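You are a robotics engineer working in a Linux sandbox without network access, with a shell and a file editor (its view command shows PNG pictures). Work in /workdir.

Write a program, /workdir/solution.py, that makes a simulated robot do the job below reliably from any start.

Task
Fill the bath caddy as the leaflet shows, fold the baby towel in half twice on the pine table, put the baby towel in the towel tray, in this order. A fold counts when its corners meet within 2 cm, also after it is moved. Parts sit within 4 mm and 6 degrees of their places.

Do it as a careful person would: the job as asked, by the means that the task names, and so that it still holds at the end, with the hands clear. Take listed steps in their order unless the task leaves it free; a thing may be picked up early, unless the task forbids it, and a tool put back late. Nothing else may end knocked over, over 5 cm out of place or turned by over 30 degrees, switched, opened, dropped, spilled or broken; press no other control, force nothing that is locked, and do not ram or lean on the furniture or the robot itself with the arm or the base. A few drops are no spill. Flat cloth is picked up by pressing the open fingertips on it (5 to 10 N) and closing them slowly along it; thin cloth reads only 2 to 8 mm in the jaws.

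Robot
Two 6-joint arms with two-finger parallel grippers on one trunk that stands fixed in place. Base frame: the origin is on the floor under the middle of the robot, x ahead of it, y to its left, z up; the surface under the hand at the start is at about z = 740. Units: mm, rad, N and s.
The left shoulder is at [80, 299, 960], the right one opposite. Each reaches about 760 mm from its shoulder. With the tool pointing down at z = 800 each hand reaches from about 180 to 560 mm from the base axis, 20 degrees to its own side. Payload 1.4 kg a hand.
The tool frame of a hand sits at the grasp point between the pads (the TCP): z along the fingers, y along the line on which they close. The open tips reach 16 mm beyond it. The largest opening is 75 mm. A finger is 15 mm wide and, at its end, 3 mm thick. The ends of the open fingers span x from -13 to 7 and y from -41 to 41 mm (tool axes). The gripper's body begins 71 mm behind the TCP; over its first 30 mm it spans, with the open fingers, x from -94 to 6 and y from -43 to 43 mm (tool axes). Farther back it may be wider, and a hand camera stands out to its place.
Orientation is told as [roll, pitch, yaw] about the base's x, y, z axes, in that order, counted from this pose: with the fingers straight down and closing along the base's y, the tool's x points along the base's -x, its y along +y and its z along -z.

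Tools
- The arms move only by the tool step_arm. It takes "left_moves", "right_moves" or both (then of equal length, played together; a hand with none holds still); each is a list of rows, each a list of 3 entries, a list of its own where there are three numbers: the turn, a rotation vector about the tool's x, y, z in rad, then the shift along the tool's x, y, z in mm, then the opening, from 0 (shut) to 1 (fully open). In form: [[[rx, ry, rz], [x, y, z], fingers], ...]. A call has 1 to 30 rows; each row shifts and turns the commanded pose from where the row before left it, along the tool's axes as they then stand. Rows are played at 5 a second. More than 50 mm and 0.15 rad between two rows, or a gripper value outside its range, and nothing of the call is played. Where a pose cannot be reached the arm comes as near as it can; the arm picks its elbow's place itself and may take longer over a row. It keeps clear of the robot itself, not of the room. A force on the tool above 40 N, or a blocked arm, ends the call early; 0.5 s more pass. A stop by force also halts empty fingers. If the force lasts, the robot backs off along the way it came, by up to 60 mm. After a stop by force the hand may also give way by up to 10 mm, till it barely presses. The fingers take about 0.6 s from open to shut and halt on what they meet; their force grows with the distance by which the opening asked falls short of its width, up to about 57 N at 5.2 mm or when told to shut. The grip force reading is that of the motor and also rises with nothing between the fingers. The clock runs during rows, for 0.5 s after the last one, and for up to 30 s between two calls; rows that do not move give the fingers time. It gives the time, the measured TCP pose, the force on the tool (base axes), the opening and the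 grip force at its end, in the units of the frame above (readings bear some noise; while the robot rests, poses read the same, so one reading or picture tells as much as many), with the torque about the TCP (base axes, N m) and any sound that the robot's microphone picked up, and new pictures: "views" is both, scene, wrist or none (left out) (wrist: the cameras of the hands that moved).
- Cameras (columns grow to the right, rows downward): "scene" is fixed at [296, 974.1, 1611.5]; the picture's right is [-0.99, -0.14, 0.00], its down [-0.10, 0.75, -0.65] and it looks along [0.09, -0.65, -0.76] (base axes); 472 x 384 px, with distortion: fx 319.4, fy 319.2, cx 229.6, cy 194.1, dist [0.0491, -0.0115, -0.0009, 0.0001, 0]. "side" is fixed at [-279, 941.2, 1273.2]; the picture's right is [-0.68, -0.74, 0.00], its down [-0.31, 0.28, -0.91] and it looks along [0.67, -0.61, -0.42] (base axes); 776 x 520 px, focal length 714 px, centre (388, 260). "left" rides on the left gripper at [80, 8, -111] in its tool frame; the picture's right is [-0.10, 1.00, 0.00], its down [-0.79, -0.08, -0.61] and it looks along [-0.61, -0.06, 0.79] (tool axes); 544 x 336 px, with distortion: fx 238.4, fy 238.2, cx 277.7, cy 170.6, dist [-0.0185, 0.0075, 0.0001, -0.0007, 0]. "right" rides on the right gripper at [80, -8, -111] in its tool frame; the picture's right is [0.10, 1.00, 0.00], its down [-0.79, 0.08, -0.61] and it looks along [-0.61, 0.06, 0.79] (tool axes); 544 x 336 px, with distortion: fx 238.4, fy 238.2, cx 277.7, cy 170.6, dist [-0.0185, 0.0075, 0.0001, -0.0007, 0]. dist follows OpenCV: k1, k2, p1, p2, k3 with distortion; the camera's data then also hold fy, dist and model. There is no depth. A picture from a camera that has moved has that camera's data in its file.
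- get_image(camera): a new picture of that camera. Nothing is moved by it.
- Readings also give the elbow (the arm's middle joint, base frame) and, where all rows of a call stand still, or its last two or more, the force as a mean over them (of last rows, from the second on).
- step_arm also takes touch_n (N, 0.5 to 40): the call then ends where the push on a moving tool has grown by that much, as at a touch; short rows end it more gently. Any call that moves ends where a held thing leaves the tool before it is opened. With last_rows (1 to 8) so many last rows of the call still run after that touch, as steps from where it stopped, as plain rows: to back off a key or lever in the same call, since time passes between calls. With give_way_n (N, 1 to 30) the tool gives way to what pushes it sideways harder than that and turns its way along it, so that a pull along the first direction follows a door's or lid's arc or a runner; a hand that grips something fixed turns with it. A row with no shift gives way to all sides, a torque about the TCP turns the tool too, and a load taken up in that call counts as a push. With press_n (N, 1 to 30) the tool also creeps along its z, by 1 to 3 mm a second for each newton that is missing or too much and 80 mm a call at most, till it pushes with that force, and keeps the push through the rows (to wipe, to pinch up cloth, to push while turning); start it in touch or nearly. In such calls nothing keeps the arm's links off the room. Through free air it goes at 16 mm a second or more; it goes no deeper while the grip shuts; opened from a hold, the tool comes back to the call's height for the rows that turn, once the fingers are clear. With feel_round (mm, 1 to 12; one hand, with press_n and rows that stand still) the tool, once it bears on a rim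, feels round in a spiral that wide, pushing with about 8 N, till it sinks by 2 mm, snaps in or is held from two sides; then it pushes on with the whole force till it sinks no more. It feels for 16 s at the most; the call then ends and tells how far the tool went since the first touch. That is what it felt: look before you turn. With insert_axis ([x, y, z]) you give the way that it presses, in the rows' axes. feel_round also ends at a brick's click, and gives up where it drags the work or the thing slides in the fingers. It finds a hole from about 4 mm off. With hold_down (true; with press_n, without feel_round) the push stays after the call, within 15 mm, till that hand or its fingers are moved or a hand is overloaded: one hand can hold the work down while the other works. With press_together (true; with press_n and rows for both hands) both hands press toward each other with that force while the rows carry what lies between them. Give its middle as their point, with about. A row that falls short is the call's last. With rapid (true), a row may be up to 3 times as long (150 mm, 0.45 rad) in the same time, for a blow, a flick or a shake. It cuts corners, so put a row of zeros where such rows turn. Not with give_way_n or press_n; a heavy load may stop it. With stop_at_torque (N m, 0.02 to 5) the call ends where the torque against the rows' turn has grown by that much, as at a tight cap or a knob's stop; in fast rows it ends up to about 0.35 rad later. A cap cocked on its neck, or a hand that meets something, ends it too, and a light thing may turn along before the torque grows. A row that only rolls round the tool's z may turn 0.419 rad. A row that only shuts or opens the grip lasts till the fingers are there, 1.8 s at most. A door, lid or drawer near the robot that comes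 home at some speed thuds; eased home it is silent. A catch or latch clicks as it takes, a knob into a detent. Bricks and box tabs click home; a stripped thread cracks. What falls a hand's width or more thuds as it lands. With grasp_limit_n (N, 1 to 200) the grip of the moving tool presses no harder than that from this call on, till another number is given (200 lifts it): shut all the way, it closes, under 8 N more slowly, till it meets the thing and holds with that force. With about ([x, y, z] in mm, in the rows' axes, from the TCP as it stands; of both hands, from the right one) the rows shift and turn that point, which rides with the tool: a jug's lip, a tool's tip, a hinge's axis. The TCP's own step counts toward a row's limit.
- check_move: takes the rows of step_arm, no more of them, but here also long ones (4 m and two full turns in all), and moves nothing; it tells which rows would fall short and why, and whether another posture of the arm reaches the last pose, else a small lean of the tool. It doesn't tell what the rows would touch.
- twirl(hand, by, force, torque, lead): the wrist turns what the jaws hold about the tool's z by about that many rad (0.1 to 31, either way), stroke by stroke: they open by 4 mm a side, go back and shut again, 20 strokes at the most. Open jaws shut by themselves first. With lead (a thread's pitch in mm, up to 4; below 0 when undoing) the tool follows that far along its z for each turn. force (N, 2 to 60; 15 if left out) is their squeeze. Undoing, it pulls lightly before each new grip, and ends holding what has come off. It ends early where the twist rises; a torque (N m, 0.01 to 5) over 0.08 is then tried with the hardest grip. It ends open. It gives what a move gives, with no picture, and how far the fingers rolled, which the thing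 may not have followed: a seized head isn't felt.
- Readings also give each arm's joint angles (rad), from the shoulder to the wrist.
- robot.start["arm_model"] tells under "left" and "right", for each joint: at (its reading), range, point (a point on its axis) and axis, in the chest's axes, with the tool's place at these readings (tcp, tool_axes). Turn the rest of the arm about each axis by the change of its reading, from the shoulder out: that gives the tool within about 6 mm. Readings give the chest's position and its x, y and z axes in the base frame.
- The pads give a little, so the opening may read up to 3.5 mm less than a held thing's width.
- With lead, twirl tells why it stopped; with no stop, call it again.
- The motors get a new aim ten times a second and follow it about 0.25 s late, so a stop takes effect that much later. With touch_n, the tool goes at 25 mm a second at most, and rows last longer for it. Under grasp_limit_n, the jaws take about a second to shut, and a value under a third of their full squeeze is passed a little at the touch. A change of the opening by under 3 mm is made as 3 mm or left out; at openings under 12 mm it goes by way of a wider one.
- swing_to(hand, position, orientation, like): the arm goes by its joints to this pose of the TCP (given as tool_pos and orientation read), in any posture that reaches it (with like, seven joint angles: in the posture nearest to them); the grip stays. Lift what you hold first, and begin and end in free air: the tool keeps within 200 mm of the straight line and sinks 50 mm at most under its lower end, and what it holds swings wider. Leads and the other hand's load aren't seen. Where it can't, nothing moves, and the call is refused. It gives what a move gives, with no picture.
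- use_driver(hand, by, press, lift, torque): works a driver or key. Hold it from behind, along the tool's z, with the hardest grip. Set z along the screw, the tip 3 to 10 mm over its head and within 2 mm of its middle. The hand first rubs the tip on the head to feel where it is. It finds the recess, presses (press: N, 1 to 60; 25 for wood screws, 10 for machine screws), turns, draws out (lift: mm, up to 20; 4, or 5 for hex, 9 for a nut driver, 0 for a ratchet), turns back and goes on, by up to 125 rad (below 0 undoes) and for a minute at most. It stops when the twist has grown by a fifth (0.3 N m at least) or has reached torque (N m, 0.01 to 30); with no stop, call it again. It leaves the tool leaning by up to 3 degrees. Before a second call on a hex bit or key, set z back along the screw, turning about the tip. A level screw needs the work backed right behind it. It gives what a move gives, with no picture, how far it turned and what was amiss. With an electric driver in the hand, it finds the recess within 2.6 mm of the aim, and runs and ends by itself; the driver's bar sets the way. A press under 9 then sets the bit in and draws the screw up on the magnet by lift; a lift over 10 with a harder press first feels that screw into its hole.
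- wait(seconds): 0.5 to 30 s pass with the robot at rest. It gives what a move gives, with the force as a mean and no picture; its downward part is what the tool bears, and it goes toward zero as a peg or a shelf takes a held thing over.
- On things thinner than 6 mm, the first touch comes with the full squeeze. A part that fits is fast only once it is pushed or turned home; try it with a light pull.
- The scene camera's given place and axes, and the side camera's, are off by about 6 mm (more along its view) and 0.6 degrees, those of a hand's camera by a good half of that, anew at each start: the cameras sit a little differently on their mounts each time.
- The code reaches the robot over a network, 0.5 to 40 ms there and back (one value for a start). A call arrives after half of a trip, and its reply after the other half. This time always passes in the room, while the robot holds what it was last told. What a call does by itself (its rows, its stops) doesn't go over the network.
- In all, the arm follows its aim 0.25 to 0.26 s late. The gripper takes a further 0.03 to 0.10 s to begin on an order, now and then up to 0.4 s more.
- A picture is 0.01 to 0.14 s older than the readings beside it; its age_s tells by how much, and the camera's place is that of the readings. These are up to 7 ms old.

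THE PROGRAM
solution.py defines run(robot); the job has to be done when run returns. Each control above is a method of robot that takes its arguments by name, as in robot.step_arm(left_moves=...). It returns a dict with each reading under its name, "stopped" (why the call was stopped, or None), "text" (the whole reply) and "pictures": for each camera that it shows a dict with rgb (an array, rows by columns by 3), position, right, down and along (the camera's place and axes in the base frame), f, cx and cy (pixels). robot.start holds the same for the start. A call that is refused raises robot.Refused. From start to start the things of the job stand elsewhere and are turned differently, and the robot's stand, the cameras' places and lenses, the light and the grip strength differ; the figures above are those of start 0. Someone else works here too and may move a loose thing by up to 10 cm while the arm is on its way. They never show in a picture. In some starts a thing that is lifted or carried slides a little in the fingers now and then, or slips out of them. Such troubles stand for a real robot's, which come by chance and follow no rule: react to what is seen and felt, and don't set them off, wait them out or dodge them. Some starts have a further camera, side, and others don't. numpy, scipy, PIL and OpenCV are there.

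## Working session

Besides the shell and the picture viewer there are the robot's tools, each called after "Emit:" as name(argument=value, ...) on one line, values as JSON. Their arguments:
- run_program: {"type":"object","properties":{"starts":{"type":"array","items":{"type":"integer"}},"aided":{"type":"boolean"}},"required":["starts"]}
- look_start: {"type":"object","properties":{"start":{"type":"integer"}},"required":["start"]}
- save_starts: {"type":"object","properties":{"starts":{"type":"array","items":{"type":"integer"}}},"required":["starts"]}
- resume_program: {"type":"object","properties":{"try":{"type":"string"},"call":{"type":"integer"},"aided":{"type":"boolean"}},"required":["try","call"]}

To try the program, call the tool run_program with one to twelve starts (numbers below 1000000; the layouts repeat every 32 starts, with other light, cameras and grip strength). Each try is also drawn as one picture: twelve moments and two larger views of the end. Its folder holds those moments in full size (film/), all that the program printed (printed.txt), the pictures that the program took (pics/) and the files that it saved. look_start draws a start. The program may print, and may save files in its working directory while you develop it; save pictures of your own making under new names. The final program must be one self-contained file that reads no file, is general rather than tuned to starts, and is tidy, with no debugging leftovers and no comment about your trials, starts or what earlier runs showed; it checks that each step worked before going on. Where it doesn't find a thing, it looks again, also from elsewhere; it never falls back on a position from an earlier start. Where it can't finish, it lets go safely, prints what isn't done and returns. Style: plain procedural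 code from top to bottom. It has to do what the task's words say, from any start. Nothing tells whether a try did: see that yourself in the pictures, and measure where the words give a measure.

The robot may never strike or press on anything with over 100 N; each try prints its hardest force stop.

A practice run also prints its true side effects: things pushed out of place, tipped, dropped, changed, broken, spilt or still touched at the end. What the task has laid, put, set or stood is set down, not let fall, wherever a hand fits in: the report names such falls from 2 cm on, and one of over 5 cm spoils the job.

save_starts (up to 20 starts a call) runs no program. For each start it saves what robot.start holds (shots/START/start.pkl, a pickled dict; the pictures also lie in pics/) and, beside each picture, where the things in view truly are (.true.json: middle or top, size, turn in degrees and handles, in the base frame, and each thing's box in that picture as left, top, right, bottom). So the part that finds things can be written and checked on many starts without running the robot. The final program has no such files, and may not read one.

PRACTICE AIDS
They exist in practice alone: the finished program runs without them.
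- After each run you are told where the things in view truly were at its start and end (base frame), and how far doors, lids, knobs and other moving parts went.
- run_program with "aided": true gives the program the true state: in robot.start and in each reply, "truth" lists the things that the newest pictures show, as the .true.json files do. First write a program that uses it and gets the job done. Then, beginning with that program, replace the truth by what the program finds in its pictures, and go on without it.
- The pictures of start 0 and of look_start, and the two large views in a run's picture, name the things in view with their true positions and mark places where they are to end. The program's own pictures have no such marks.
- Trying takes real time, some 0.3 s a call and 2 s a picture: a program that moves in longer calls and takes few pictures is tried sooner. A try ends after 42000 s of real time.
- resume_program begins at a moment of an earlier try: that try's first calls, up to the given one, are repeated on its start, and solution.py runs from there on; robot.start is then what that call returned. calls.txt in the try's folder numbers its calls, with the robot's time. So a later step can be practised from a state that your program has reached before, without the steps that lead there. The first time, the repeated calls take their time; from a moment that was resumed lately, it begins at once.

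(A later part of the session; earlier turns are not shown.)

Emit:
run_program(starts=[64,66,67,73,74,76,80,81,82,86,89,95], aided=true)

```text
start 64: the program ran to its end; ended at 291 s after 209 calls; force stops 0; side effects: none; picture: runs/116_start64/film.png
truly, at the start (base frame, mm): bath caddy middle [535.0, 350.0, 760.0], turned -96.0 degrees; bath foam bottle middle [329.0, 742.0, 802.0], turned -82.0 degrees; shampoo bottle middle [398.0, 497.0, 799.0], turned 45.0 degrees; body milk bottle middle [586.0, 595.0, 794.0], turned -105.0 degrees; massage oil bottle middle [407.0, 654.0, 789.0], turned -15.0 degrees; caddy divider middle [275.0, 595.0, 769.0], turned -67.0 degrees; caddy divider middle [296.0, 547.0, 769.0], turned -67.0 degrees; baby soap middle [467.0, 604.0, 752.0], turned -3.0 degrees; cream jar middle [325.0, 388.0, 763.0], turned 55.0 degrees; little duck middle [311.0, 294.0, 764.0], turned -144.0 degrees; baby hairbrush middle [286.0, 206.0, 805.0], turned -85.0 degrees; bath thermometer middle [348.0, 215.0, 797.0], turned -85.0 degrees; baby towel middle [433.0, 47.0, 745.0], its own corners [[263.0, 175.0, 743.0], [266.0, -84.0, 743.0], [602.0, -59.0, 743.0], [602.0, 167.0, 743.0]], 95% lying open; pine table top [595.0, 200.0, 740.0], turned -90.0 degrees; towel tray top [487.0, -239.0, 744.0], turned -77.0 degrees; brush block middle [317.0, 212.0, 756.0], turned -85.0 degrees
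truly, at the end (base frame, mm): bath caddy middle [535.0, 350.0, 760.0], turned -96.0 degrees; bath foam bottle middle [329.0, 742.0, 802.0], turned -82.0 degrees; shampoo bottle middle [398.0, 497.0, 799.0], turned 45.0 degrees; body milk bottle middle [586.0, 595.0, 794.0], turned -105.0 degrees; massage oil bottle middle [407.0, 654.0, 789.0], turned -15.0 degrees; caddy divider middle [275.0, 595.0, 769.0], turned -67.0 degrees; caddy divider middle [296.0, 547.0, 769.0], turned -67.0 degrees; baby soap middle [467.0, 604.0, 752.0], turned -3.0 degrees; cream jar middle [325.0, 388.0, 763.0], turned 55.0 degrees; little duck middle [311.0, 294.0, 764.0], turned -144.0 degrees; baby hairbrush middle [286.0, 206.0, 805.0], turned -85.0 degrees; bath thermometer middle [348.0, 215.0, 797.0], turned -85.0 degrees; baby towel middle [478.0, -226.0, 756.0], its own corners [[523.0, -142.0, 753.0], [530.0, -139.0, 759.0], [537.0, -151.0, 767.0], [532.0, -141.0, 747.0]], 27% lying open; pine table top [595.0, 200.0, 740.0], turned -90.0 degrees; towel tray top [487.0, -239.0, 744.0], turned -77.0 degrees; towel tray middle [487.0, -239.0, 754.0], turned -77.0 degrees

start 66: the program ran to its end; ended at 347 s after 246 calls; force stops 1, the hardest at 50 N; side effects: none; picture: runs/116_start66/film.png
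truly, at the start (base frame, mm): bath caddy middle [464.0, 318.0, 760.0], turned -92.0 degrees; bath foam bottle middle [516.0, 555.0, 802.0], turned -66.0 degrees; shampoo bottle middle [469.0, 700.0, 799.0], turned 146.0 degrees; body milk bottle middle [608.0, 455.0, 794.0], turned -162.0 degrees; massage oil bottle middle [320.0, 694.0, 789.0], turned 178.0 degrees; caddy divider middle [361.0, 597.0, 769.0], turned -87.0 degrees; caddy divider middle [364.0, 545.0, 769.0], turned -87.0 degrees; baby soap middle [285.0, 625.0, 752.0], turned -90.0 degrees; cream jar middle [309.0, 470.0, 763.0], turned -91.0 degrees; little duck middle [300.0, 370.0, 764.0], turned 152.0 degrees; baby hairbrush middle [275.0, 222.0, 805.0], turned -104.0 degrees; bath thermometer middle [336.0, 210.0, 797.0], turned -104.0 degrees; baby towel middle [433.0, 31.0, 745.0], its own corners [[263.0, 159.0, 743.0], [266.0, -101.0, 743.0], [602.0, -75.0, 743.0], [602.0, 152.0, 743.0]], 94% lying open; pine table top [595.0, 200.0, 740.0], turned -90.0 degrees; towel tray top [483.0, -239.0, 744.0], turned -100.0 degrees; brush block middle [306.0, 217.0, 756.0], turned -104.0 degrees
truly, at the end (base frame, mm): bath caddy middle [464.0, 318.0, 760.0], turned -92.0 degrees; bath foam bottle middle [516.0, 555.0, 802.0], turned -66.0 degrees; shampoo bottle middle [469.0, 700.0, 799.0], turned 146.0 degrees; body milk bottle middle [608.0, 455.0, 794.0], turned -162.0 degrees; massage oil bottle middle [320.0, 694.0, 789.0], turned 178.0 degrees; caddy divider middle [361.0, 597.0, 769.0], turned -87.0 degrees; caddy divider middle [364.0, 545.0, 769.0], turned -87.0 degrees; baby soap middle [285.0, 625.0, 752.0], turned -90.0 degrees; cream jar middle [309.0, 470.0, 763.0], turned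 -91.0 degrees; little duck middle [300.0, 370.0, 764.0], turned 152.0 degrees; baby hairbrush middle [275.0, 222.0, 805.0], turned -104.0 degrees; bath thermometer middle [336.0, 210.0, 797.0], turned -104.0 degrees; baby towel middle [480.0, -246.0, 756.0], its own corners [[555.0, -186.0, 752.0], [552.0, -185.0, 757.0], [551.0, -193.0, 775.0], [558.0, -187.0, 747.0]], 27% lying open; pine table top [595.0, 200.0, 740.0], turned -90.0 degrees; towel tray top [480.0, -261.0, 744.0], turned -100.0 degrees; towel tray middle [480.0, -261.0, 754.0], turned -100.0 degrees
While working the jaws: stopped in row 1 (right hand): the force on the tool passed its limit at 50 N (the readings are from after the stop); the commanded pose is now the measured one

start 67: the program ran to its end; ended at 290 s after 209 calls; force stops 0; side effects: none; picture: runs/116_start67/film.png
truly, at the start (base frame, mm): bath caddy middle [525.0, 221.0, 760.0], turned -88.0 degrees; bath foam bottle middle [228.0, 512.0, 802.0], turned 176.0 degrees; shampoo bottle middle [561.0, 429.0, 799.0], turned -72.0 degrees; body milk bottle middle [395.0, 593.0, 794.0], turned 116.0 degrees; massage oil bottle middle [314.0, 379.0, 789.0], turned 35.0 degrees; caddy divider middle [341.0, 504.0, 769.0], turned -97.0 degrees; caddy divider middle [335.0, 453.0, 769.0], turned -97.0 degrees; baby soap middle [361.0, 318.0, 752.0], turned -180.0 degrees; cream jar middle [604.0, 506.0, 763.0], turned 50.0 degrees; little duck middle [446.0, 480.0, 764.0], turned 122.0 degrees; baby hairbrush middle [338.0, 252.0, 805.0], turned -92.0 degrees; bath thermometer middle [400.0, 252.0, 797.0], turned -92.0 degrees; baby towel middle [435.0, -43.0, 745.0], its own corners [[257.0, 74.0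, 743.0], [277.0, -184.0, 743.0], [610.0, -137.0, 743.0], [596.0, 87.0, 746.0]], 96% lying open; pine table top [595.0, 100.0, 740.0], turned -90.0 degrees; towel tray top [447.0, -371.0, 744.0], turned -53.0 degrees; slotted block middle [338.0, 479.0, 750.0], turned -97.0 degrees
truly, at the end (base frame, mm): bath caddy middle [525.0, 221.0, 760.0], turned -88.0 degrees; bath foam bottle middle [228.0, 512.0, 802.0], turned 176.0 degrees; shampoo bottle middle [561.0, 429.0, 799.0], turned -72.0 degrees; body milk bottle middle [395.0, 593.0, 794.0], turned 116.0 degrees; massage oil bottle middle [314.0, 379.0, 789.0], turned 35.0 degrees; caddy divider middle [341.0, 504.0, 769.0], turned -97.0 degrees; caddy divider middle [335.0, 453.0, 769.0], turned -97.0 degrees; baby soap middle [361.0, 318.0, 752.0], turned -180.0 degrees; cream jar middle [604.0, 506.0, 763.0], turned 50.0 degrees; little duck middle [446.0, 480.0, 764.0], turned 122.0 degrees; baby hairbrush middle [338.0, 252.0, 805.0], turned -92.0 degrees; bath thermometer middle [400.0, 252.0, 797.0], turned -92.0 degrees; baby towel middle [438.0, -354.0, 756.0], its own corners [[452.0, -259.0, 753.0], [459.0, -252.0, 759.0], [464.0, -263.0, 764.0], [459.0, -259.0, 747.0]], 27% lying open; pine table top [595.0, 100.0, 740.0], turned -90.0 degrees; towel tray top [447.0, -371.0, 744.0], turned -53.0 degrees; towel tray middle [447.0, -371.0, 754.0], turned -53.0 degrees

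start 73: the program ran to its end; ended at 292 s after 211 calls; force stops 0; side effects: none; picture: runs/116_start73/film.png
truly, at the start (base frame, mm): bath caddy middle [472.0, 343.0, 760.0], turned 91.0 degrees; bath foam bottle middle [541.0, 531.0, 802.0], turned 93.0 degrees; shampoo bottle middle [327.0, 718.0, 799.0], turned 21.0 degrees; body milk bottle middle [541.0, 587.0, 794.0], turned -12.0 degrees; massage oil bottle middle [227.0, 472.0, 789.0], turned -21.0 degrees; caddy divider middle [291.0, 609.0, 769.0], turned -74.0 degrees; caddy divider middle [305.0, 559.0, 769.0], turned -74.0 degrees; baby soap middle [277.0, 318.0, 752.0], turned 53.0 degrees; cream jar middle [317.0, 424.0, 763.0], turned 111.0 degrees; little duck middle [402.0, 662.0, 764.0], turned -44.0 degrees; baby hairbrush middle [291.0, 219.0, 805.0], turned -95.0 degrees; bath thermometer middle [353.0, 217.0, 797.0], turned -95.0 degrees; baby towel middle [441.0, 36.0, 745.0], its own corners [[271.0, 164.0, 743.0], [274.0, -95.0, 743.0], [610.0, -70.0, 743.0], [610.0, 156.0, 743.0]], 95% lying open; pine table top [595.0, 200.0, 740.0], turned -90.0 degrees; towel tray top [494.0, -277.0, 744.0], turned -69.0 degrees; slotted block middle [298.0, 584.0, 750.0], turned -74.0 degrees
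truly, at the end (base frame, mm): bath caddy middle [472.0, 343.0, 760.0], turned 91.0 degrees; bath foam bottle middle [541.0, 531.0, 802.0], turned 93.0 degrees; shampoo bottle middle [327.0, 718.0, 799.0], turned 21.0 degrees; body milk bottle middle [541.0, 587.0, 794.0], turned -12.0 degrees; massage oil bottle middle [227.0, 472.0, 789.0], turned -21.0 degrees; caddy divider middle [291.0, 609.0, 769.0], turned -74.0 degrees; caddy divider middle [305.0, 559.0, 769.0], turned -74.0 degrees; baby soap middle [277.0, 318.0, 752.0], turned 53.0 degrees; cream jar middle [317.0, 424.0, 763.0], turned 111.0 degrees; little duck middle [402.0, 662.0, 764.0], turned -44.0 degrees; baby hairbrush middle [291.0, 219.0, 805.0], turned -95.0 degrees; bath thermometer middle [353.0, 217.0, 797.0], turned -95.0 degrees; baby towel middle [487.0, -262.0, 755.0], its own corners [[528.0, -171.0, 753.0], [529.0, -170.0, 759.0], [534.0, -182.0, 768.0], [533.0, -174.0, 747.0]], 27% lying open; pine table top [595.0, 200.0, 740.0], turned -90.0 degrees; towel tray top [494.0, -277.0, 744.0], turned -69.0 degrees; towel tray middle [494.0, -277.0, 754.0], turned -69.0 degrees

start 74: the program ran to its end; ended at 294 s after 209 calls; force stops 0; side effects: none; picture: runs/116_start74/film.png
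truly, at the start (base frame, mm): bath caddy middle [509.0, 408.0, 760.0], turned -90.0 degrees; bath foam bottle middle [640.0, 632.0, 802.0], turned 59.0 degrees; shampoo bottle middle [447.0, 669.0, 799.0], turned 23.0 degrees; body milk bottle middle [631.0, 406.0, 794.0], turned -1.0 degrees; massage oil bottle middle [287.0, 553.0, 789.0], turned -96.0 degrees; caddy divider middle [318.0, 673.0, 769.0], turned -83.0 degrees; caddy divider middle [325.0, 622.0, 769.0], turned -83.0 degrees; baby soap middle [361.0, 499.0, 752.0], turned -90.0 degrees; cream jar middle [613.0, 723.0, 763.0], turned -1.0 degrees; little duck middle [292.0, 465.0, 764.0], turned 53.0 degrees; baby hairbrush middle [305.0, 357.0, 805.0], turned -74.0 degrees; bath thermometer middle [363.0, 377.0, 797.0], turned -74.0 degrees; baby towel middle [440.0, 95.0, 745.0], its own corners [[278.0, 233.0, 743.0], [266.0, -26.0, 743.0], [602.0, -21.0, 743.0], [616.0, 205.0, 743.0]], 96% lying open; pine table top [645.0, 250.0, 740.0], turned -90.0 degrees; towel tray top [416.0, -143.0, 744.0], turned -85.0 degrees; brush block middle [334.0, 368.0, 756.0], turned -74.0 degrees
truly, at the end (base frame, mm): bath caddy middle [509.0, 408.0, 760.0], turned -90.0 degrees; bath foam bottle middle [640.0, 632.0, 802.0], turned 59.0 degrees; shampoo bottle middle [447.0, 669.0, 799.0], turned 23.0 degrees; body milk bottle middle [631.0, 406.0, 794.0], turned -1.0 degrees; massage oil bottle middle [287.0, 553.0, 789.0], turned -96.0 degrees; caddy divider middle [318.0, 673.0, 769.0], turned -83.0 degrees; caddy divider middle [325.0, 622.0, 769.0], turned -83.0 degrees; baby soap middle [361.0, 499.0, 752.0], turned -90.0 degrees; cream jar middle [613.0, 723.0, 763.0], turned -1.0 degrees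; little duck middle [292.0, 465.0, 764.0], turned 53.0 degrees; baby hairbrush middle [305.0, 357.0, 805.0], turned -74.0 degrees; bath thermometer middle [363.0, 377.0, 797.0], turned -74.0 degrees; baby towel middle [404.0, -135.0, 756.0], its own corners [[455.0, -52.0, 754.0], [458.0, -51.0, 760.0], [461.0, -64.0, 765.0], [462.0, -52.0, 747.0]], 27% lying open; pine table top [645.0, 250.0, 740.0], turned -90.0 degrees; towel tray top [416.0, -143.0, 744.0], turned -85.0 degrees; brush block middle [334.0, 368.0, 756.0], turned -74.0 degrees

start 76: the program ran to its end; ended at 336 s after 234 calls; force stops 0; side effects: none; picture: runs/116_start76/film.png
truly, at the start (base frame, mm): bath caddy middle [484.0, 403.0, 760.0], turned 88.0 degrees; bath foam bottle middle [523.0, 753.0, 802.0], turned 4.0 degrees; shampoo bottle middle [447.0, 830.0, 799.0], turned -149.0 degrees; body milk bottle middle [346.0, 830.0, 794.0], turned 177.0 degrees; massage oil bottle middle [540.0, 575.0, 789.0], turned -28.0 degrees; caddy divider middle [381.0, 669.0, 769.0], turned -87.0 degrees; caddy divider middle [384.0, 618.0, 769.0], turned -87.0 degrees; baby soap middle [271.0, 674.0, 752.0], turned -137.0 degrees; cream jar middle [339.0, 517.0, 763.0], turned 33.0 degrees; little duck middle [244.0, 572.0, 764.0], turned 155.0 degrees; baby hairbrush middle [219.0, 346.0, 805.0], turned -121.0 degrees; bath thermometer middle [274.0, 317.0, 797.0], turned -121.0 degrees; baby towel middle [360.0, 100.0, 745.0], its own corners [[191.0, 228.0, 743.0], [193.0, -31.0, 743.0], [529.0, -6.0, 743.0], [529.0, 219.0, 743.0]], 97% lying open; pine table top [545.0, 250.0, 740.0], turned -90.0 degrees; towel tray top [343.0, -177.0, 744.0], turned -110.0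 degrees; brush block middle [247.0, 333.0, 756.0], turned -121.0 degrees
truly, at the end (base frame, mm): bath caddy middle [484.0, 403.0, 760.0], turned 88.0 degrees; bath foam bottle middle [523.0, 753.0, 802.0], turned 4.0 degrees; shampoo bottle middle [447.0, 830.0, 799.0], turned -149.0 degrees; body milk bottle middle [346.0, 830.0, 794.0], turned 177.0 degrees; massage oil bottle middle [540.0, 575.0, 789.0], turned -28.0 degrees; caddy divider middle [381.0, 669.0, 769.0], turned -87.0 degrees; caddy divider middle [384.0, 618.0, 769.0], turned -87.0 degrees; baby soap middle [271.0, 674.0, 752.0], turned -137.0 degrees; cream jar middle [339.0, 517.0, 763.0], turned 33.0 degrees; little duck middle [244.0, 572.0, 764.0], turned 155.0 degrees; baby hairbrush middle [219.0, 346.0, 805.0], turned -121.0 degrees; bath thermometer middle [274.0, 317.0, 797.0], turned -121.0 degrees; baby towel middle [339.0, -163.0, 756.0], its own corners [[421.0, -111.0, 766.0], [427.0, -122.0, 763.0], [428.0, -128.0, 766.0], [429.0, -117.0, 747.0]], 27% lying open; pine table top [545.0, 250.0, 740.0], turned -90.0 degrees; towel tray top [343.0, -177.0, 744.0], turned -110.0 degrees; brush block middle [247.0, 333.0, 756.0], turned -121.0 degrees

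start 80: the program ran to its end; ended at 382 s after 270 calls; force stops 0; side effects: none; picture: runs/116_start80/film.png
truly, at the start (base frame, mm): bath caddy middle [459.0, 358.0, 760.0], turned -90.0 degrees; bath foam bottle middle [621.0, 452.0, 802.0], turned 52.0 degrees; shampoo bottle middle [592.0, 746.0, 799.0], turned 73.0 degrees; body milk bottle middle [487.0, 626.0, 794.0], turned -32.0 degrees; massage oil bottle middle [596.0, 293.0, 789.0], turned 146.0 degrees; caddy divider middle [256.0, 553.0, 769.0], turned -95.0 degrees; caddy divider middle [252.0, 501.0, 769.0], turned -95.0 degrees; baby soap middle [403.0, 670.0, 752.0], turned -67.0 degrees; cream jar middle [277.0, 382.0, 763.0], turned -47.0 degrees; little duck middle [257.0, 289.0, 764.0], turned -164.0 degrees; baby hairbrush middle [251.0, 212.0, 805.0], turned -97.0 degrees; bath thermometer middle [313.0, 208.0, 797.0], turned -97.0 degrees; baby towel middle [385.0, 44.0, 745.0], its own corners [[207.0, 161.0, 743.0], [227.0, -98.0, 743.0], [560.0, -51.0, 743.0], [546.0, 175.0, 743.0]], 96% lying open; pine table top [595.0, 200.0, 740.0], turned -90.0 degrees; towel tray top [419.0, -216.0, 744.0], turned -92.0 degrees; slotted block middle [254.0, 527.0, 750.0], turned -95.0 degrees
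truly, at the end (base frame, mm): bath caddy middle [459.0, 358.0, 760.0], turned -90.0 degrees; bath foam bottle middle [621.0, 452.0, 802.0], turned 52.0 degrees; shampoo bottle middle [592.0, 746.0, 799.0], turned 73.0 degrees; body milk bottle middle [487.0, 626.0, 794.0], turned -32.0 degrees; massage oil bottle middle [596.0, 293.0, 789.0], turned 146.0 degrees; caddy divider middle [256.0, 553.0, 769.0], turned -95.0 degrees; caddy divider middle [252.0, 501.0, 769.0], turned -95.0 degrees; baby soap middle [403.0, 670.0, 752.0], turned -67.0 degrees; cream jar middle [277.0, 382.0, 763.0], turned -47.0 degrees; little duck middle [257.0, 289.0, 764.0], turned -164.0 degrees; baby hairbrush middle [251.0, 212.0, 805.0], turned -97.0 degrees; bath thermometer middle [313.0, 208.0, 797.0], turned -97.0 degrees; baby towel middle [414.0, -227.0, 756.0], its own corners [[479.0, -154.0, 754.0], [484.0, -158.0, 757.0], [488.0, -170.0, 770.0], [482.0, -156.0, 747.0]], 27% lying open; pine table top [595.0, 200.0, 740.0], turned -90.0 degrees; towel tray top [418.0, -239.0, 744.0], turned -93.0 degrees; towel tray middle [418.0, -239.0, 754.0], turned -93.0 degrees

start 81: the program ran to its end; ended at 289 s after 209 calls; force stops 0; side effects: none; picture: runs/116_start81/film.png
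truly, at the start (base frame, mm): bath caddy middle [519.0, 284.0, 760.0], turned 97.0 degrees; bath foam bottle middle [575.0, 479.0, 802.0], turned -32.0 degrees; shampoo bottle middle [468.0, 512.0, 799.0], turned 53.0 degrees; body milk bottle middle [409.0, 594.0, 794.0], turned 105.0 degrees; massage oil bottle middle [341.0, 575.0, 789.0], turned 155.0 degrees; caddy divider middle [335.0, 464.0, 769.0], turned -91.0 degrees; caddy divider middle [334.0, 412.0, 769.0], turned -91.0 degrees; baby soap middle [256.0, 406.0, 752.0], turned -69.0 degrees; cream jar middle [243.0, 310.0, 763.0], turned -121.0 degrees; little duck middle [371.0, 298.0, 764.0], turned 44.0 degrees; baby hairbrush middle [268.0, 189.0, 805.0], turned -85.0 degrees; bath thermometer middle [330.0, 197.0, 797.0], turned -85.0 degrees; baby towel middle [410.0, 0.0, 745.0], its own corners [[241.0, 128.0, 743.0], [243.0, -131.0, 743.0], [579.0, -106.0, 743.0], [579.0, 119.0, 743.0]], 97% lying open; pine table top [595.0, 150.0, 740.0], turned -90.0 degrees; towel tray top [455.0, -301.0, 744.0], turned -88.0 degrees; slotted block middle [335.0, 438.0, 750.0], turned -91.0 degrees
truly, at the end (base frame, mm): bath caddy middle [519.0, 284.0, 760.0], turned 97.0 degrees; bath foam bottle middle [575.0, 479.0, 802.0], turned -32.0 degrees; shampoo bottle middle [468.0, 512.0, 799.0], turned 53.0 degrees; body milk bottle middle [409.0, 594.0, 794.0], turned 105.0 degrees; massage oil bottle middle [341.0, 575.0, 789.0], turned 155.0 degrees; caddy divider middle [335.0, 464.0, 769.0], turned -91.0 degrees; caddy divider middle [334.0, 412.0, 769.0], turned -91.0 degrees; baby soap middle [256.0, 406.0, 752.0], turned -69.0 degrees; cream jar middle [243.0, 310.0, 763.0], turned -121.0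 degrees; little duck middle [371.0, 298.0, 764.0], turned 44.0 degrees; baby hairbrush middle [268.0, 189.0, 805.0], turned -85.0 degrees; bath thermometer middle [330.0, 197.0, 797.0], turned -85.0 degrees; baby towel middle [450.0, -284.0, 756.0], its own corners [[514.0, -211.0, 754.0], [514.0, -210.0, 760.0], [520.0, -219.0, 765.0], [521.0, -212.0, 747.0]], 26% lying open; pine table top [595.0, 150.0, 740.0], turned -90.0 degrees; towel tray top [455.0, -301.0, 744.0], turned -88.0 degrees; towel tray middle [455.0, -301.0, 754.0], turned -88.0 degrees

start 82: the program ran to its end; ended at 391 s after 270 calls; force stops 0; side effects: none; picture: runs/116_start82/film.png
truly, at the start (base frame, mm): bath caddy middle [492.0, 425.0, 760.0], turned -98.0 degrees; bath foam bottle middle [597.0, 729.0, 802.0], turned 87.0 degrees; shampoo bottle middle [433.0, 609.0, 799.0], turned -11.0 degrees; body milk bottle middle [359.0, 558.0, 794.0], turned -136.0 degrees; massage oil bottle middle [365.0, 407.0, 789.0], turned 169.0 degrees; caddy divider middle [317.0, 724.0, 769.0], turned -87.0 degrees; caddy divider middle [319.0, 672.0, 769.0], turned -87.0 degrees; baby soap middle [217.0, 711.0, 752.0], turned 177.0 degrees; cream jar middle [215.0, 570.0, 763.0], turned 36.0 degrees; little duck middle [253.0, 446.0, 764.0], turned -166.0 degrees; baby hairbrush middle [203.0, 316.0, 805.0], turned -70.0 degrees; bath thermometer middle [260.0, 340.0, 797.0], turned -70.0 degrees; baby towel middle [384.0, 155.0, 745.0], its own corners [[211.0, 279.0, 743.0], [220.0, 19.0, 743.0], [555.0, 53.0, 743.0], [550.0, 279.0, 743.0]], 95% lying open; towel tray top [381.0, -110.0, 744.0], turned -76.0 degrees; towel tray middle [381.0, -110.0, 754.0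], turned -76.0 degrees; brush block middle [231.0, 329.0, 756.0], turned -70.0 degrees
truly, at the end (base frame, mm): bath caddy middle [492.0, 425.0, 760.0], turned -98.0 degrees; bath foam bottle middle [597.0, 729.0, 802.0], turned 87.0 degrees; shampoo bottle middle [433.0, 609.0, 799.0], turned -11.0 degrees; body milk bottle middle [359.0, 558.0, 794.0], turned -136.0 degrees; massage oil bottle middle [365.0, 407.0, 789.0], turned 169.0 degrees; caddy divider middle [317.0, 724.0, 769.0], turned -87.0 degrees; caddy divider middle [319.0, 672.0, 769.0], turned -87.0 degrees; baby soap middle [217.0, 711.0, 752.0], turned 177.0 degrees; cream jar middle [215.0, 570.0, 763.0], turned 36.0 degrees; little duck middle [253.0, 446.0, 764.0], turned -166.0 degrees; baby hairbrush middle [203.0, 316.0, 805.0], turned -70.0 degrees; bath thermometer middle [260.0, 340.0, 797.0], turned -70.0 degrees; baby towel middle [372.0, -123.0, 756.0], its own corners [[418.0, -36.0, 753.0], [425.0, -33.0, 759.0], [434.0, -49.0, 764.0], [425.0, -38.0, 747.0]], 27% lying open; pine table top [545.0, 300.0, 740.0], turned -90.0 degrees; towel tray top [387.0, -133.0, 744.0], turned -76.0 degrees; brush block middle [231.0, 329.0, 756.0], turned -70.0 degrees

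start 86: the program ran to its end; ended at 291 s after 207 calls; force stops 0; side effects: none; picture: runs/116_start86/film.png
truly, at the start (base frame, mm): bath caddy middle [507.0, 388.0, 760.0], turned 91.0 degrees; bath foam bottle middle [266.0, 440.0, 802.0], turned -114.0 degrees; shampoo bottle middle [411.0, 593.0, 799.0], turned 131.0 degrees; body milk bottle middle [392.0, 801.0, 794.0], turned 27.0 degrees; massage oil bottle middle [511.0, 730.0, 789.0], turned -43.0 degrees; caddy divider middle [294.0, 664.0, 769.0], turned -83.0 degrees; caddy divider middle [301.0, 612.0, 769.0], turned -83.0 degrees; baby soap middle [515.0, 666.0, 752.0], turned 168.0 degrees; cream jar middle [385.0, 432.0, 763.0], turned 147.0 degrees; little duck middle [294.0, 357.0, 764.0], turned -178.0 degrees; baby hairbrush middle [317.0, 267.0, 805.0], turned -99.0 degrees; bath thermometer middle [379.0, 259.0, 797.0], turned -99.0 degrees; baby towel middle [444.0, 97.0, 745.0], its own corners [[274.0, 225.0, 743.0], [277.0, -34.0, 743.0], [613.0, -9.0, 743.0], [613.0, 217.0, 743.0]], 95% lying open; pine table top [595.0, 250.0, 740.0], turned -90.0 degrees; towel tray top [518.0, -165.0, 744.0], turned -69.0 degrees; brush block middle [348.0, 264.0, 756.0], turned -99.0 degrees
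truly, at the end (base frame, mm): bath caddy middle [507.0, 388.0, 760.0], turned 91.0 degrees; bath foam bottle middle [266.0, 440.0, 802.0], turned -114.0 degrees; shampoo bottle middle [411.0, 593.0, 799.0], turned 131.0 degrees; body milk bottle middle [392.0, 801.0, 794.0], turned 27.0 degrees; massage oil bottle middle [511.0, 730.0, 789.0], turned -43.0 degrees; caddy divider middle [294.0, 664.0, 769.0], turned -83.0 degrees; caddy divider middle [301.0, 612.0, 769.0], turned -83.0 degrees; baby soap middle [515.0, 666.0, 752.0], turned 168.0 degrees; cream jar middle [385.0, 432.0, 763.0], turned 147.0 degrees; little duck middle [294.0, 357.0, 764.0], turned -178.0 degrees; baby hairbrush middle [317.0, 267.0, 805.0], turned -99.0 degrees; bath thermometer middle [379.0, 259.0, 797.0], turned -99.0 degrees; baby towel middle [509.0, -152.0, 756.0], its own corners [[539.0, -63.0, 754.0], [551.0, -58.0, 761.0], [559.0, -68.0, 763.0], [549.0, -64.0, 747.0]], 28% lying open; pine table top [595.0, 250.0, 740.0], turned -90.0 degrees; towel tray top [518.0, -165.0, 744.0], turned -69.0 degrees; towel tray middle [518.0, -165.0, 754.0], turned -69.0 degrees

start 89: the program ran to its end; ended at 385 s after 270 calls; force stops 0; side effects: none; picture: runs/116_start89/film.png
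truly, at the start (base frame, mm): bath caddy middle [460.0, 357.0, 760.0], turned -90.0 degrees; bath foam bottle middle [581.0, 558.0, 802.0], turned -120.0 degrees; shampoo bottle middle [576.0, 716.0, 799.0], turned 52.0 degrees; body milk bottle middle [488.0, 585.0, 794.0], turned -94.0 degrees; massage oil bottle middle [309.0, 473.0, 789.0], turned -41.0 degrees; caddy divider middle [315.0, 609.0, 769.0], turned -94.0 degrees; caddy divider middle [312.0, 557.0, 769.0], turned -94.0 degrees; baby soap middle [601.0, 391.0, 752.0], turned 79.0 degrees; cream jar middle [418.0, 559.0, 763.0], turned 146.0 degrees; little duck middle [319.0, 399.0, 764.0], turned 127.0 degrees; baby hairbrush middle [263.0, 208.0, 805.0], turned -88.0 degrees; bath thermometer middle [325.0, 213.0, 797.0], turned -88.0 degrees; baby towel middle [391.0, 52.0, 745.0], its own corners [[223.0, 182.0, 743.0], [222.0, -77.0, 743.0], [558.0, -57.0, 743.0], [562.0, 170.0, 743.0]], 96% lying open; pine table top [595.0, 200.0, 740.0], turned -90.0 degrees; towel tray top [354.0, -211.0, 744.0], turned -96.0 degrees; slotted block middle [314.0, 583.0, 750.0], turned -94.0 degrees
truly, at the end (base frame, mm): bath caddy middle [460.0, 357.0, 760.0], turned -90.0 degrees; bath foam bottle middle [581.0, 558.0, 802.0], turned -120.0 degrees; shampoo bottle middle [576.0, 716.0, 799.0], turned 52.0 degrees; body milk bottle middle [488.0, 585.0, 794.0], turned -94.0 degrees; massage oil bottle middle [309.0, 473.0, 789.0], turned -41.0 degrees; caddy divider middle [315.0, 609.0, 769.0], turned -94.0 degrees; caddy divider middle [312.0, 557.0, 769.0], turned -94.0 degrees; baby soap middle [601.0, 391.0, 752.0], turned 79.0 degrees; cream jar middle [418.0, 559.0, 763.0], turned 146.0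 degrees; little duck middle [319.0, 399.0, 764.0], turned 127.0 degrees; baby hairbrush middle [263.0, 208.0, 805.0], turned -88.0 degrees; bath thermometer middle [325.0, 213.0, 797.0], turned -88.0 degrees; baby towel middle [349.0, -220.0, 756.0], its own corners [[417.0, -153.0, 771.0], [438.0, -165.0, 758.0], [431.0, -178.0, 765.0], [418.0, -157.0, 747.0]], 28% lying open; pine table top [595.0, 200.0, 740.0], turned -90.0 degrees; towel tray top [352.0, -236.0, 744.0], turned -97.0 degrees; towel tray middle [352.0, -236.0, 754.0], turned -97.0 degrees

start 95: the program ran to its end; ended at 294 s after 208 calls; force stops 0; side effects: none; picture: runs/116_start95/film.png
truly, at the start (base frame, mm): bath caddy middle [509.0, 408.0, 760.0], turned -90.0 degrees; bath foam bottle middle [723.0, 521.0, 802.0], turned 11.0 degrees; shampoo bottle middle [512.0, 754.0, 799.0], turned -78.0 degrees; body milk bottle middle [631.0, 451.0, 794.0], turned 102.0 degrees; massage oil bottle middle [339.0, 673.0, 789.0], turned -131.0 degrees; caddy divider middle [443.0, 653.0, 769.0], turned -120.0 degrees; caddy divider middle [417.0, 607.0, 769.0], turned -120.0 degrees; baby soap middle [578.0, 628.0, 752.0], turned 126.0 degrees; cream jar middle [303.0, 498.0, 763.0], turned -23.0 degrees; little duck middle [382.0, 453.0, 764.0], turned -96.0 degrees; baby hairbrush middle [327.0, 341.0, 805.0], turned -98.0 degrees; bath thermometer middle [389.0, 334.0, 797.0], turned -98.0 degrees; baby towel middle [475.0, 118.0, 745.0], its own corners [[301.0, 240.0, 743.0], [313.0, -19.0, 743.0], [647.0, 18.0, 743.0], [640.0, 244.0, 743.0]], 95% lying open; pine table top [645.0, 250.0, 740.0], turned -90.0 degrees; towel tray top [560.0, -205.0, 744.0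], turned -59.0 degrees; brush block middle [358.0, 339.0, 756.0], turned -98.0 degrees
truly, at the end (base frame, mm): bath caddy middle [509.0, 408.0, 760.0], turned -90.0 degrees; bath foam bottle middle [723.0, 521.0, 802.0], turned 11.0 degrees; shampoo bottle middle [512.0, 754.0, 799.0], turned -78.0 degrees; body milk bottle middle [631.0, 451.0, 794.0], turned 102.0 degrees; massage oil bottle middle [339.0, 673.0, 789.0], turned -131.0 degrees; caddy divider middle [443.0, 653.0, 769.0], turned -120.0 degrees; caddy divider middle [417.0, 607.0, 769.0], turned -120.0 degrees; baby soap middle [578.0, 628.0, 752.0], turned 126.0 degrees; cream jar middle [303.0, 498.0, 763.0], turned -23.0 degrees; little duck middle [382.0, 453.0, 764.0], turned -96.0 degrees; baby hairbrush middle [327.0, 341.0, 805.0], turned -98.0 degrees; bath thermometer middle [389.0, 334.0, 797.0], turned -98.0 degrees; baby towel middle [556.0, -181.0, 756.0], its own corners [[585.0, -88.0, 754.0], [601.0, -88.0, 755.0], [611.0, -99.0, 765.0], [596.0, -89.0, 747.0]], 27% lying open; pine table top [645.0, 250.0, 740.0], turned -90.0 degrees; towel tray top [560.0, -205.0, 744.0], turned -59.0 degrees; brush block middle [358.0, 339.0, 756.0], turned -98.0 degrees
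```

```bash
cd /workdir/tmp && python3 ts.py 116
```

```text
64 L(-9 11)R(5 16) | r3.9 (-8 10)(-4 8)(-9 -2) =13 | r8.4 (-9 3)(-2 2)(1 -16) =21 | j (-9 1)(-2 2)(3 -11) =17
66 L(-5 8)R(13 16) | r4.1 (-4 8)(-6 10)(-19 2) =19 | r8.1 (-4 3)(-6 9)(-5 -9) =18 | j (-3 0)(-6 1)(-6 -7)z28 =9
67 L(-5 16)R(11 19) | r3.7 (-5 14)(4 11)(-7 5) =15 | r8.1 (-5 9)(5 9)(0 -6) =16 | j (-6 4)(4 6)(2 -6) =13
73 L(-3 10)R(5 16) | r4.4 (-3 8)(-5 9)(-8 -1) =10 | r8.3 (-4 6)(-3 10)(-3 -6) =16 | j (-4 5)(-2 5)(-2 -8) =13
74 L(-6 10)R(5 15) | l5.5 (-6 9)(-1 5)(-5 -5) =14 | r7.6 (-8 6)(-4 3)(-4 -15) =21 | j (-7 1)(-4 1)(-2 -12) =13
76 L(-8 11)R(5 24) | l5.2 (-7 11)(-2 -4)(-7 -5) =16 | r8.1 (-9 11)(-2 -7)(0 -14) =26 | j (-10 3)(0 -5)(3 -11) =18
80 L(-2 5)R(6 16) | r3.8 (-1 5)(-3 5)(-7 -8) =14 | r8.3 (-3 1)(1 -8)(4 -24) =26 | j (-3 2)(2 -2)(7 -14) =18
81 L(-8 6)R(4 10) | r6.5 (-7 6)(-9 4)(-9 -9) =15 | r9.9 (-6 1)(-6 3)(-2 -11) =15 | j (-7 1)(-7 2)(-1 -7) =11
82 L(-8 13)R(7 18) | l4.7 (-9 11)(-2 7)(-8 -2) =14 | r7.4 (-4 5)(3 4)(3 -14) =20 | j (-6 4)(1 5)(6 -13) =21
86 L(-10 12)R(7 18) | r3.8 (-10 12)(2 8)(-7 4) =16 | r8.4 (-9 10)(5 8)(7 -10) =26 | j (-9 4)(4 5)(8 -7) =21
89 L(3 12)R(20 22) | r4.7 (2 11)(19 -14)(2 -15) =30 | r9.0 (0 11)(20 -15)(12 -27) =40 | j (-1 4)(21 -6)(15 -19) =29
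95 L(-10 11)R(4 16) | r4.6 (-9 11)(3 -2)(-1 -8) =20 | r8.2 (-8 8)(6 -2)(7 -16) =28 | j (-9 6)(5 -2)(8 -16) =28
```

```bash
cd /workdir && wc -l src/*.py && cat dev/build.sh && cat src/p8_run.py && ls runs | tail -15
```

```text
    21 src/p0_head.py
   351 src/p1_arm.py
    29 src/p1b_solids.py
   270 src/p2_cam.py
   164 src/p3_see.py
   160 src/p4_things.py
   237 src/p5_plan.py
   450 src/p6_caddy.py
   510 src/p7_towel.py
    37 src/p8_run.py
  2229 total
#!/bin/bash
# build.sh [tail files...] : concatenates src parts and dev tails into solution.py
cd /workdir; cat src/p*.py "$@" > solution.py; cat src/p*.py > dev/lib.py
mkdir -p /tmp/bchk; cd /tmp/bchk; python3 - <<'P'
import runpy,ast,builtins
g=runpy.run_path('/workdir/solution.py');t=ast.parse(open('/workdir/solution.py').read())
bound={n.id for n in ast.walk(t) if isinstance(n,ast.Name) and not isinstance(n.ctx,ast.Load)}|{n.arg for n in ast.walk(t) if isinstance(n,ast.arg)}|{n.name for n in ast.walk(t) if isinstance(n,(ast.FunctionDef,ast.ExceptHandler,ast.alias))}
print('built; undefined:',sorted({n.id for n in ast.walk(t) if isinstance(n,ast.Name)}-bound-set(g)-set(dir(builtins))))
P


# ------------------------------------------------------------------- the job

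def calibrate_arms(world):
    """Find the caddy, and calibrate one arm after the other on it."""
    left, right = world.arms
    aside = [300, -330, 1000], tool_axes(0, 0.1)
    swing(right, motors_for(right, *aside))
    world.caddy = calibrate(left, find_caddy(left), [100, 100, 300], 8)
    swing(left, motors_for(left, [200, 600, 1000], tool_axes(1.1)))
    calibrate(right, world.caddy, [0.5, 0.5, 2], 7)
    swing(right, motors_for(right, *aside))


def what_is_left(world):
    """The parts of the job that are not done, for a program that has to stop."""
    left = ["the %s is not in its place in the caddy" % thing.name for thing in world.things if not thing.placed]
    return left + ["the towel is not folded twice"] * (world.folds < 2) + ["the towel is not in the tray"]


def run(robot):
    world = Record(arms=[new_arm(robot, "left"), new_arm(robot, "right")], things=leaflet_parts(),
                   caddy=None, leaflet=None, tray=None, stands={}, stood=[], doubted=True, folds=0, eased=False)
    try:
        calibrate_arms(world)
        fill_caddy(world.arms[0], world)
        fold_and_put_away(world)
        doubts = ["the %s does not sit quite right" % thing.name for thing in world.things if thing.askew]
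        print("The caddy is filled, and the towel lies folded in the tray. Not done: %s." % ("; ".join(doubts) or "nothing"))
    except Trouble as trouble:
        print("Stopped, because %s. Not done: %s." % (trouble, "; ".join(what_is_left(world))))
    try:
        if world.caddy is not None:
            stand_back(world, [])
    except Trouble as trouble:
        print("While taking the hands away: %s" % trouble)
113_start20
114_start19
115_start20
116_start64
116_start66
116_start67
116_start73
116_start74
116_start76
116_start80
116_start81
116_start82
116_start86
116_start89
116_start95
```

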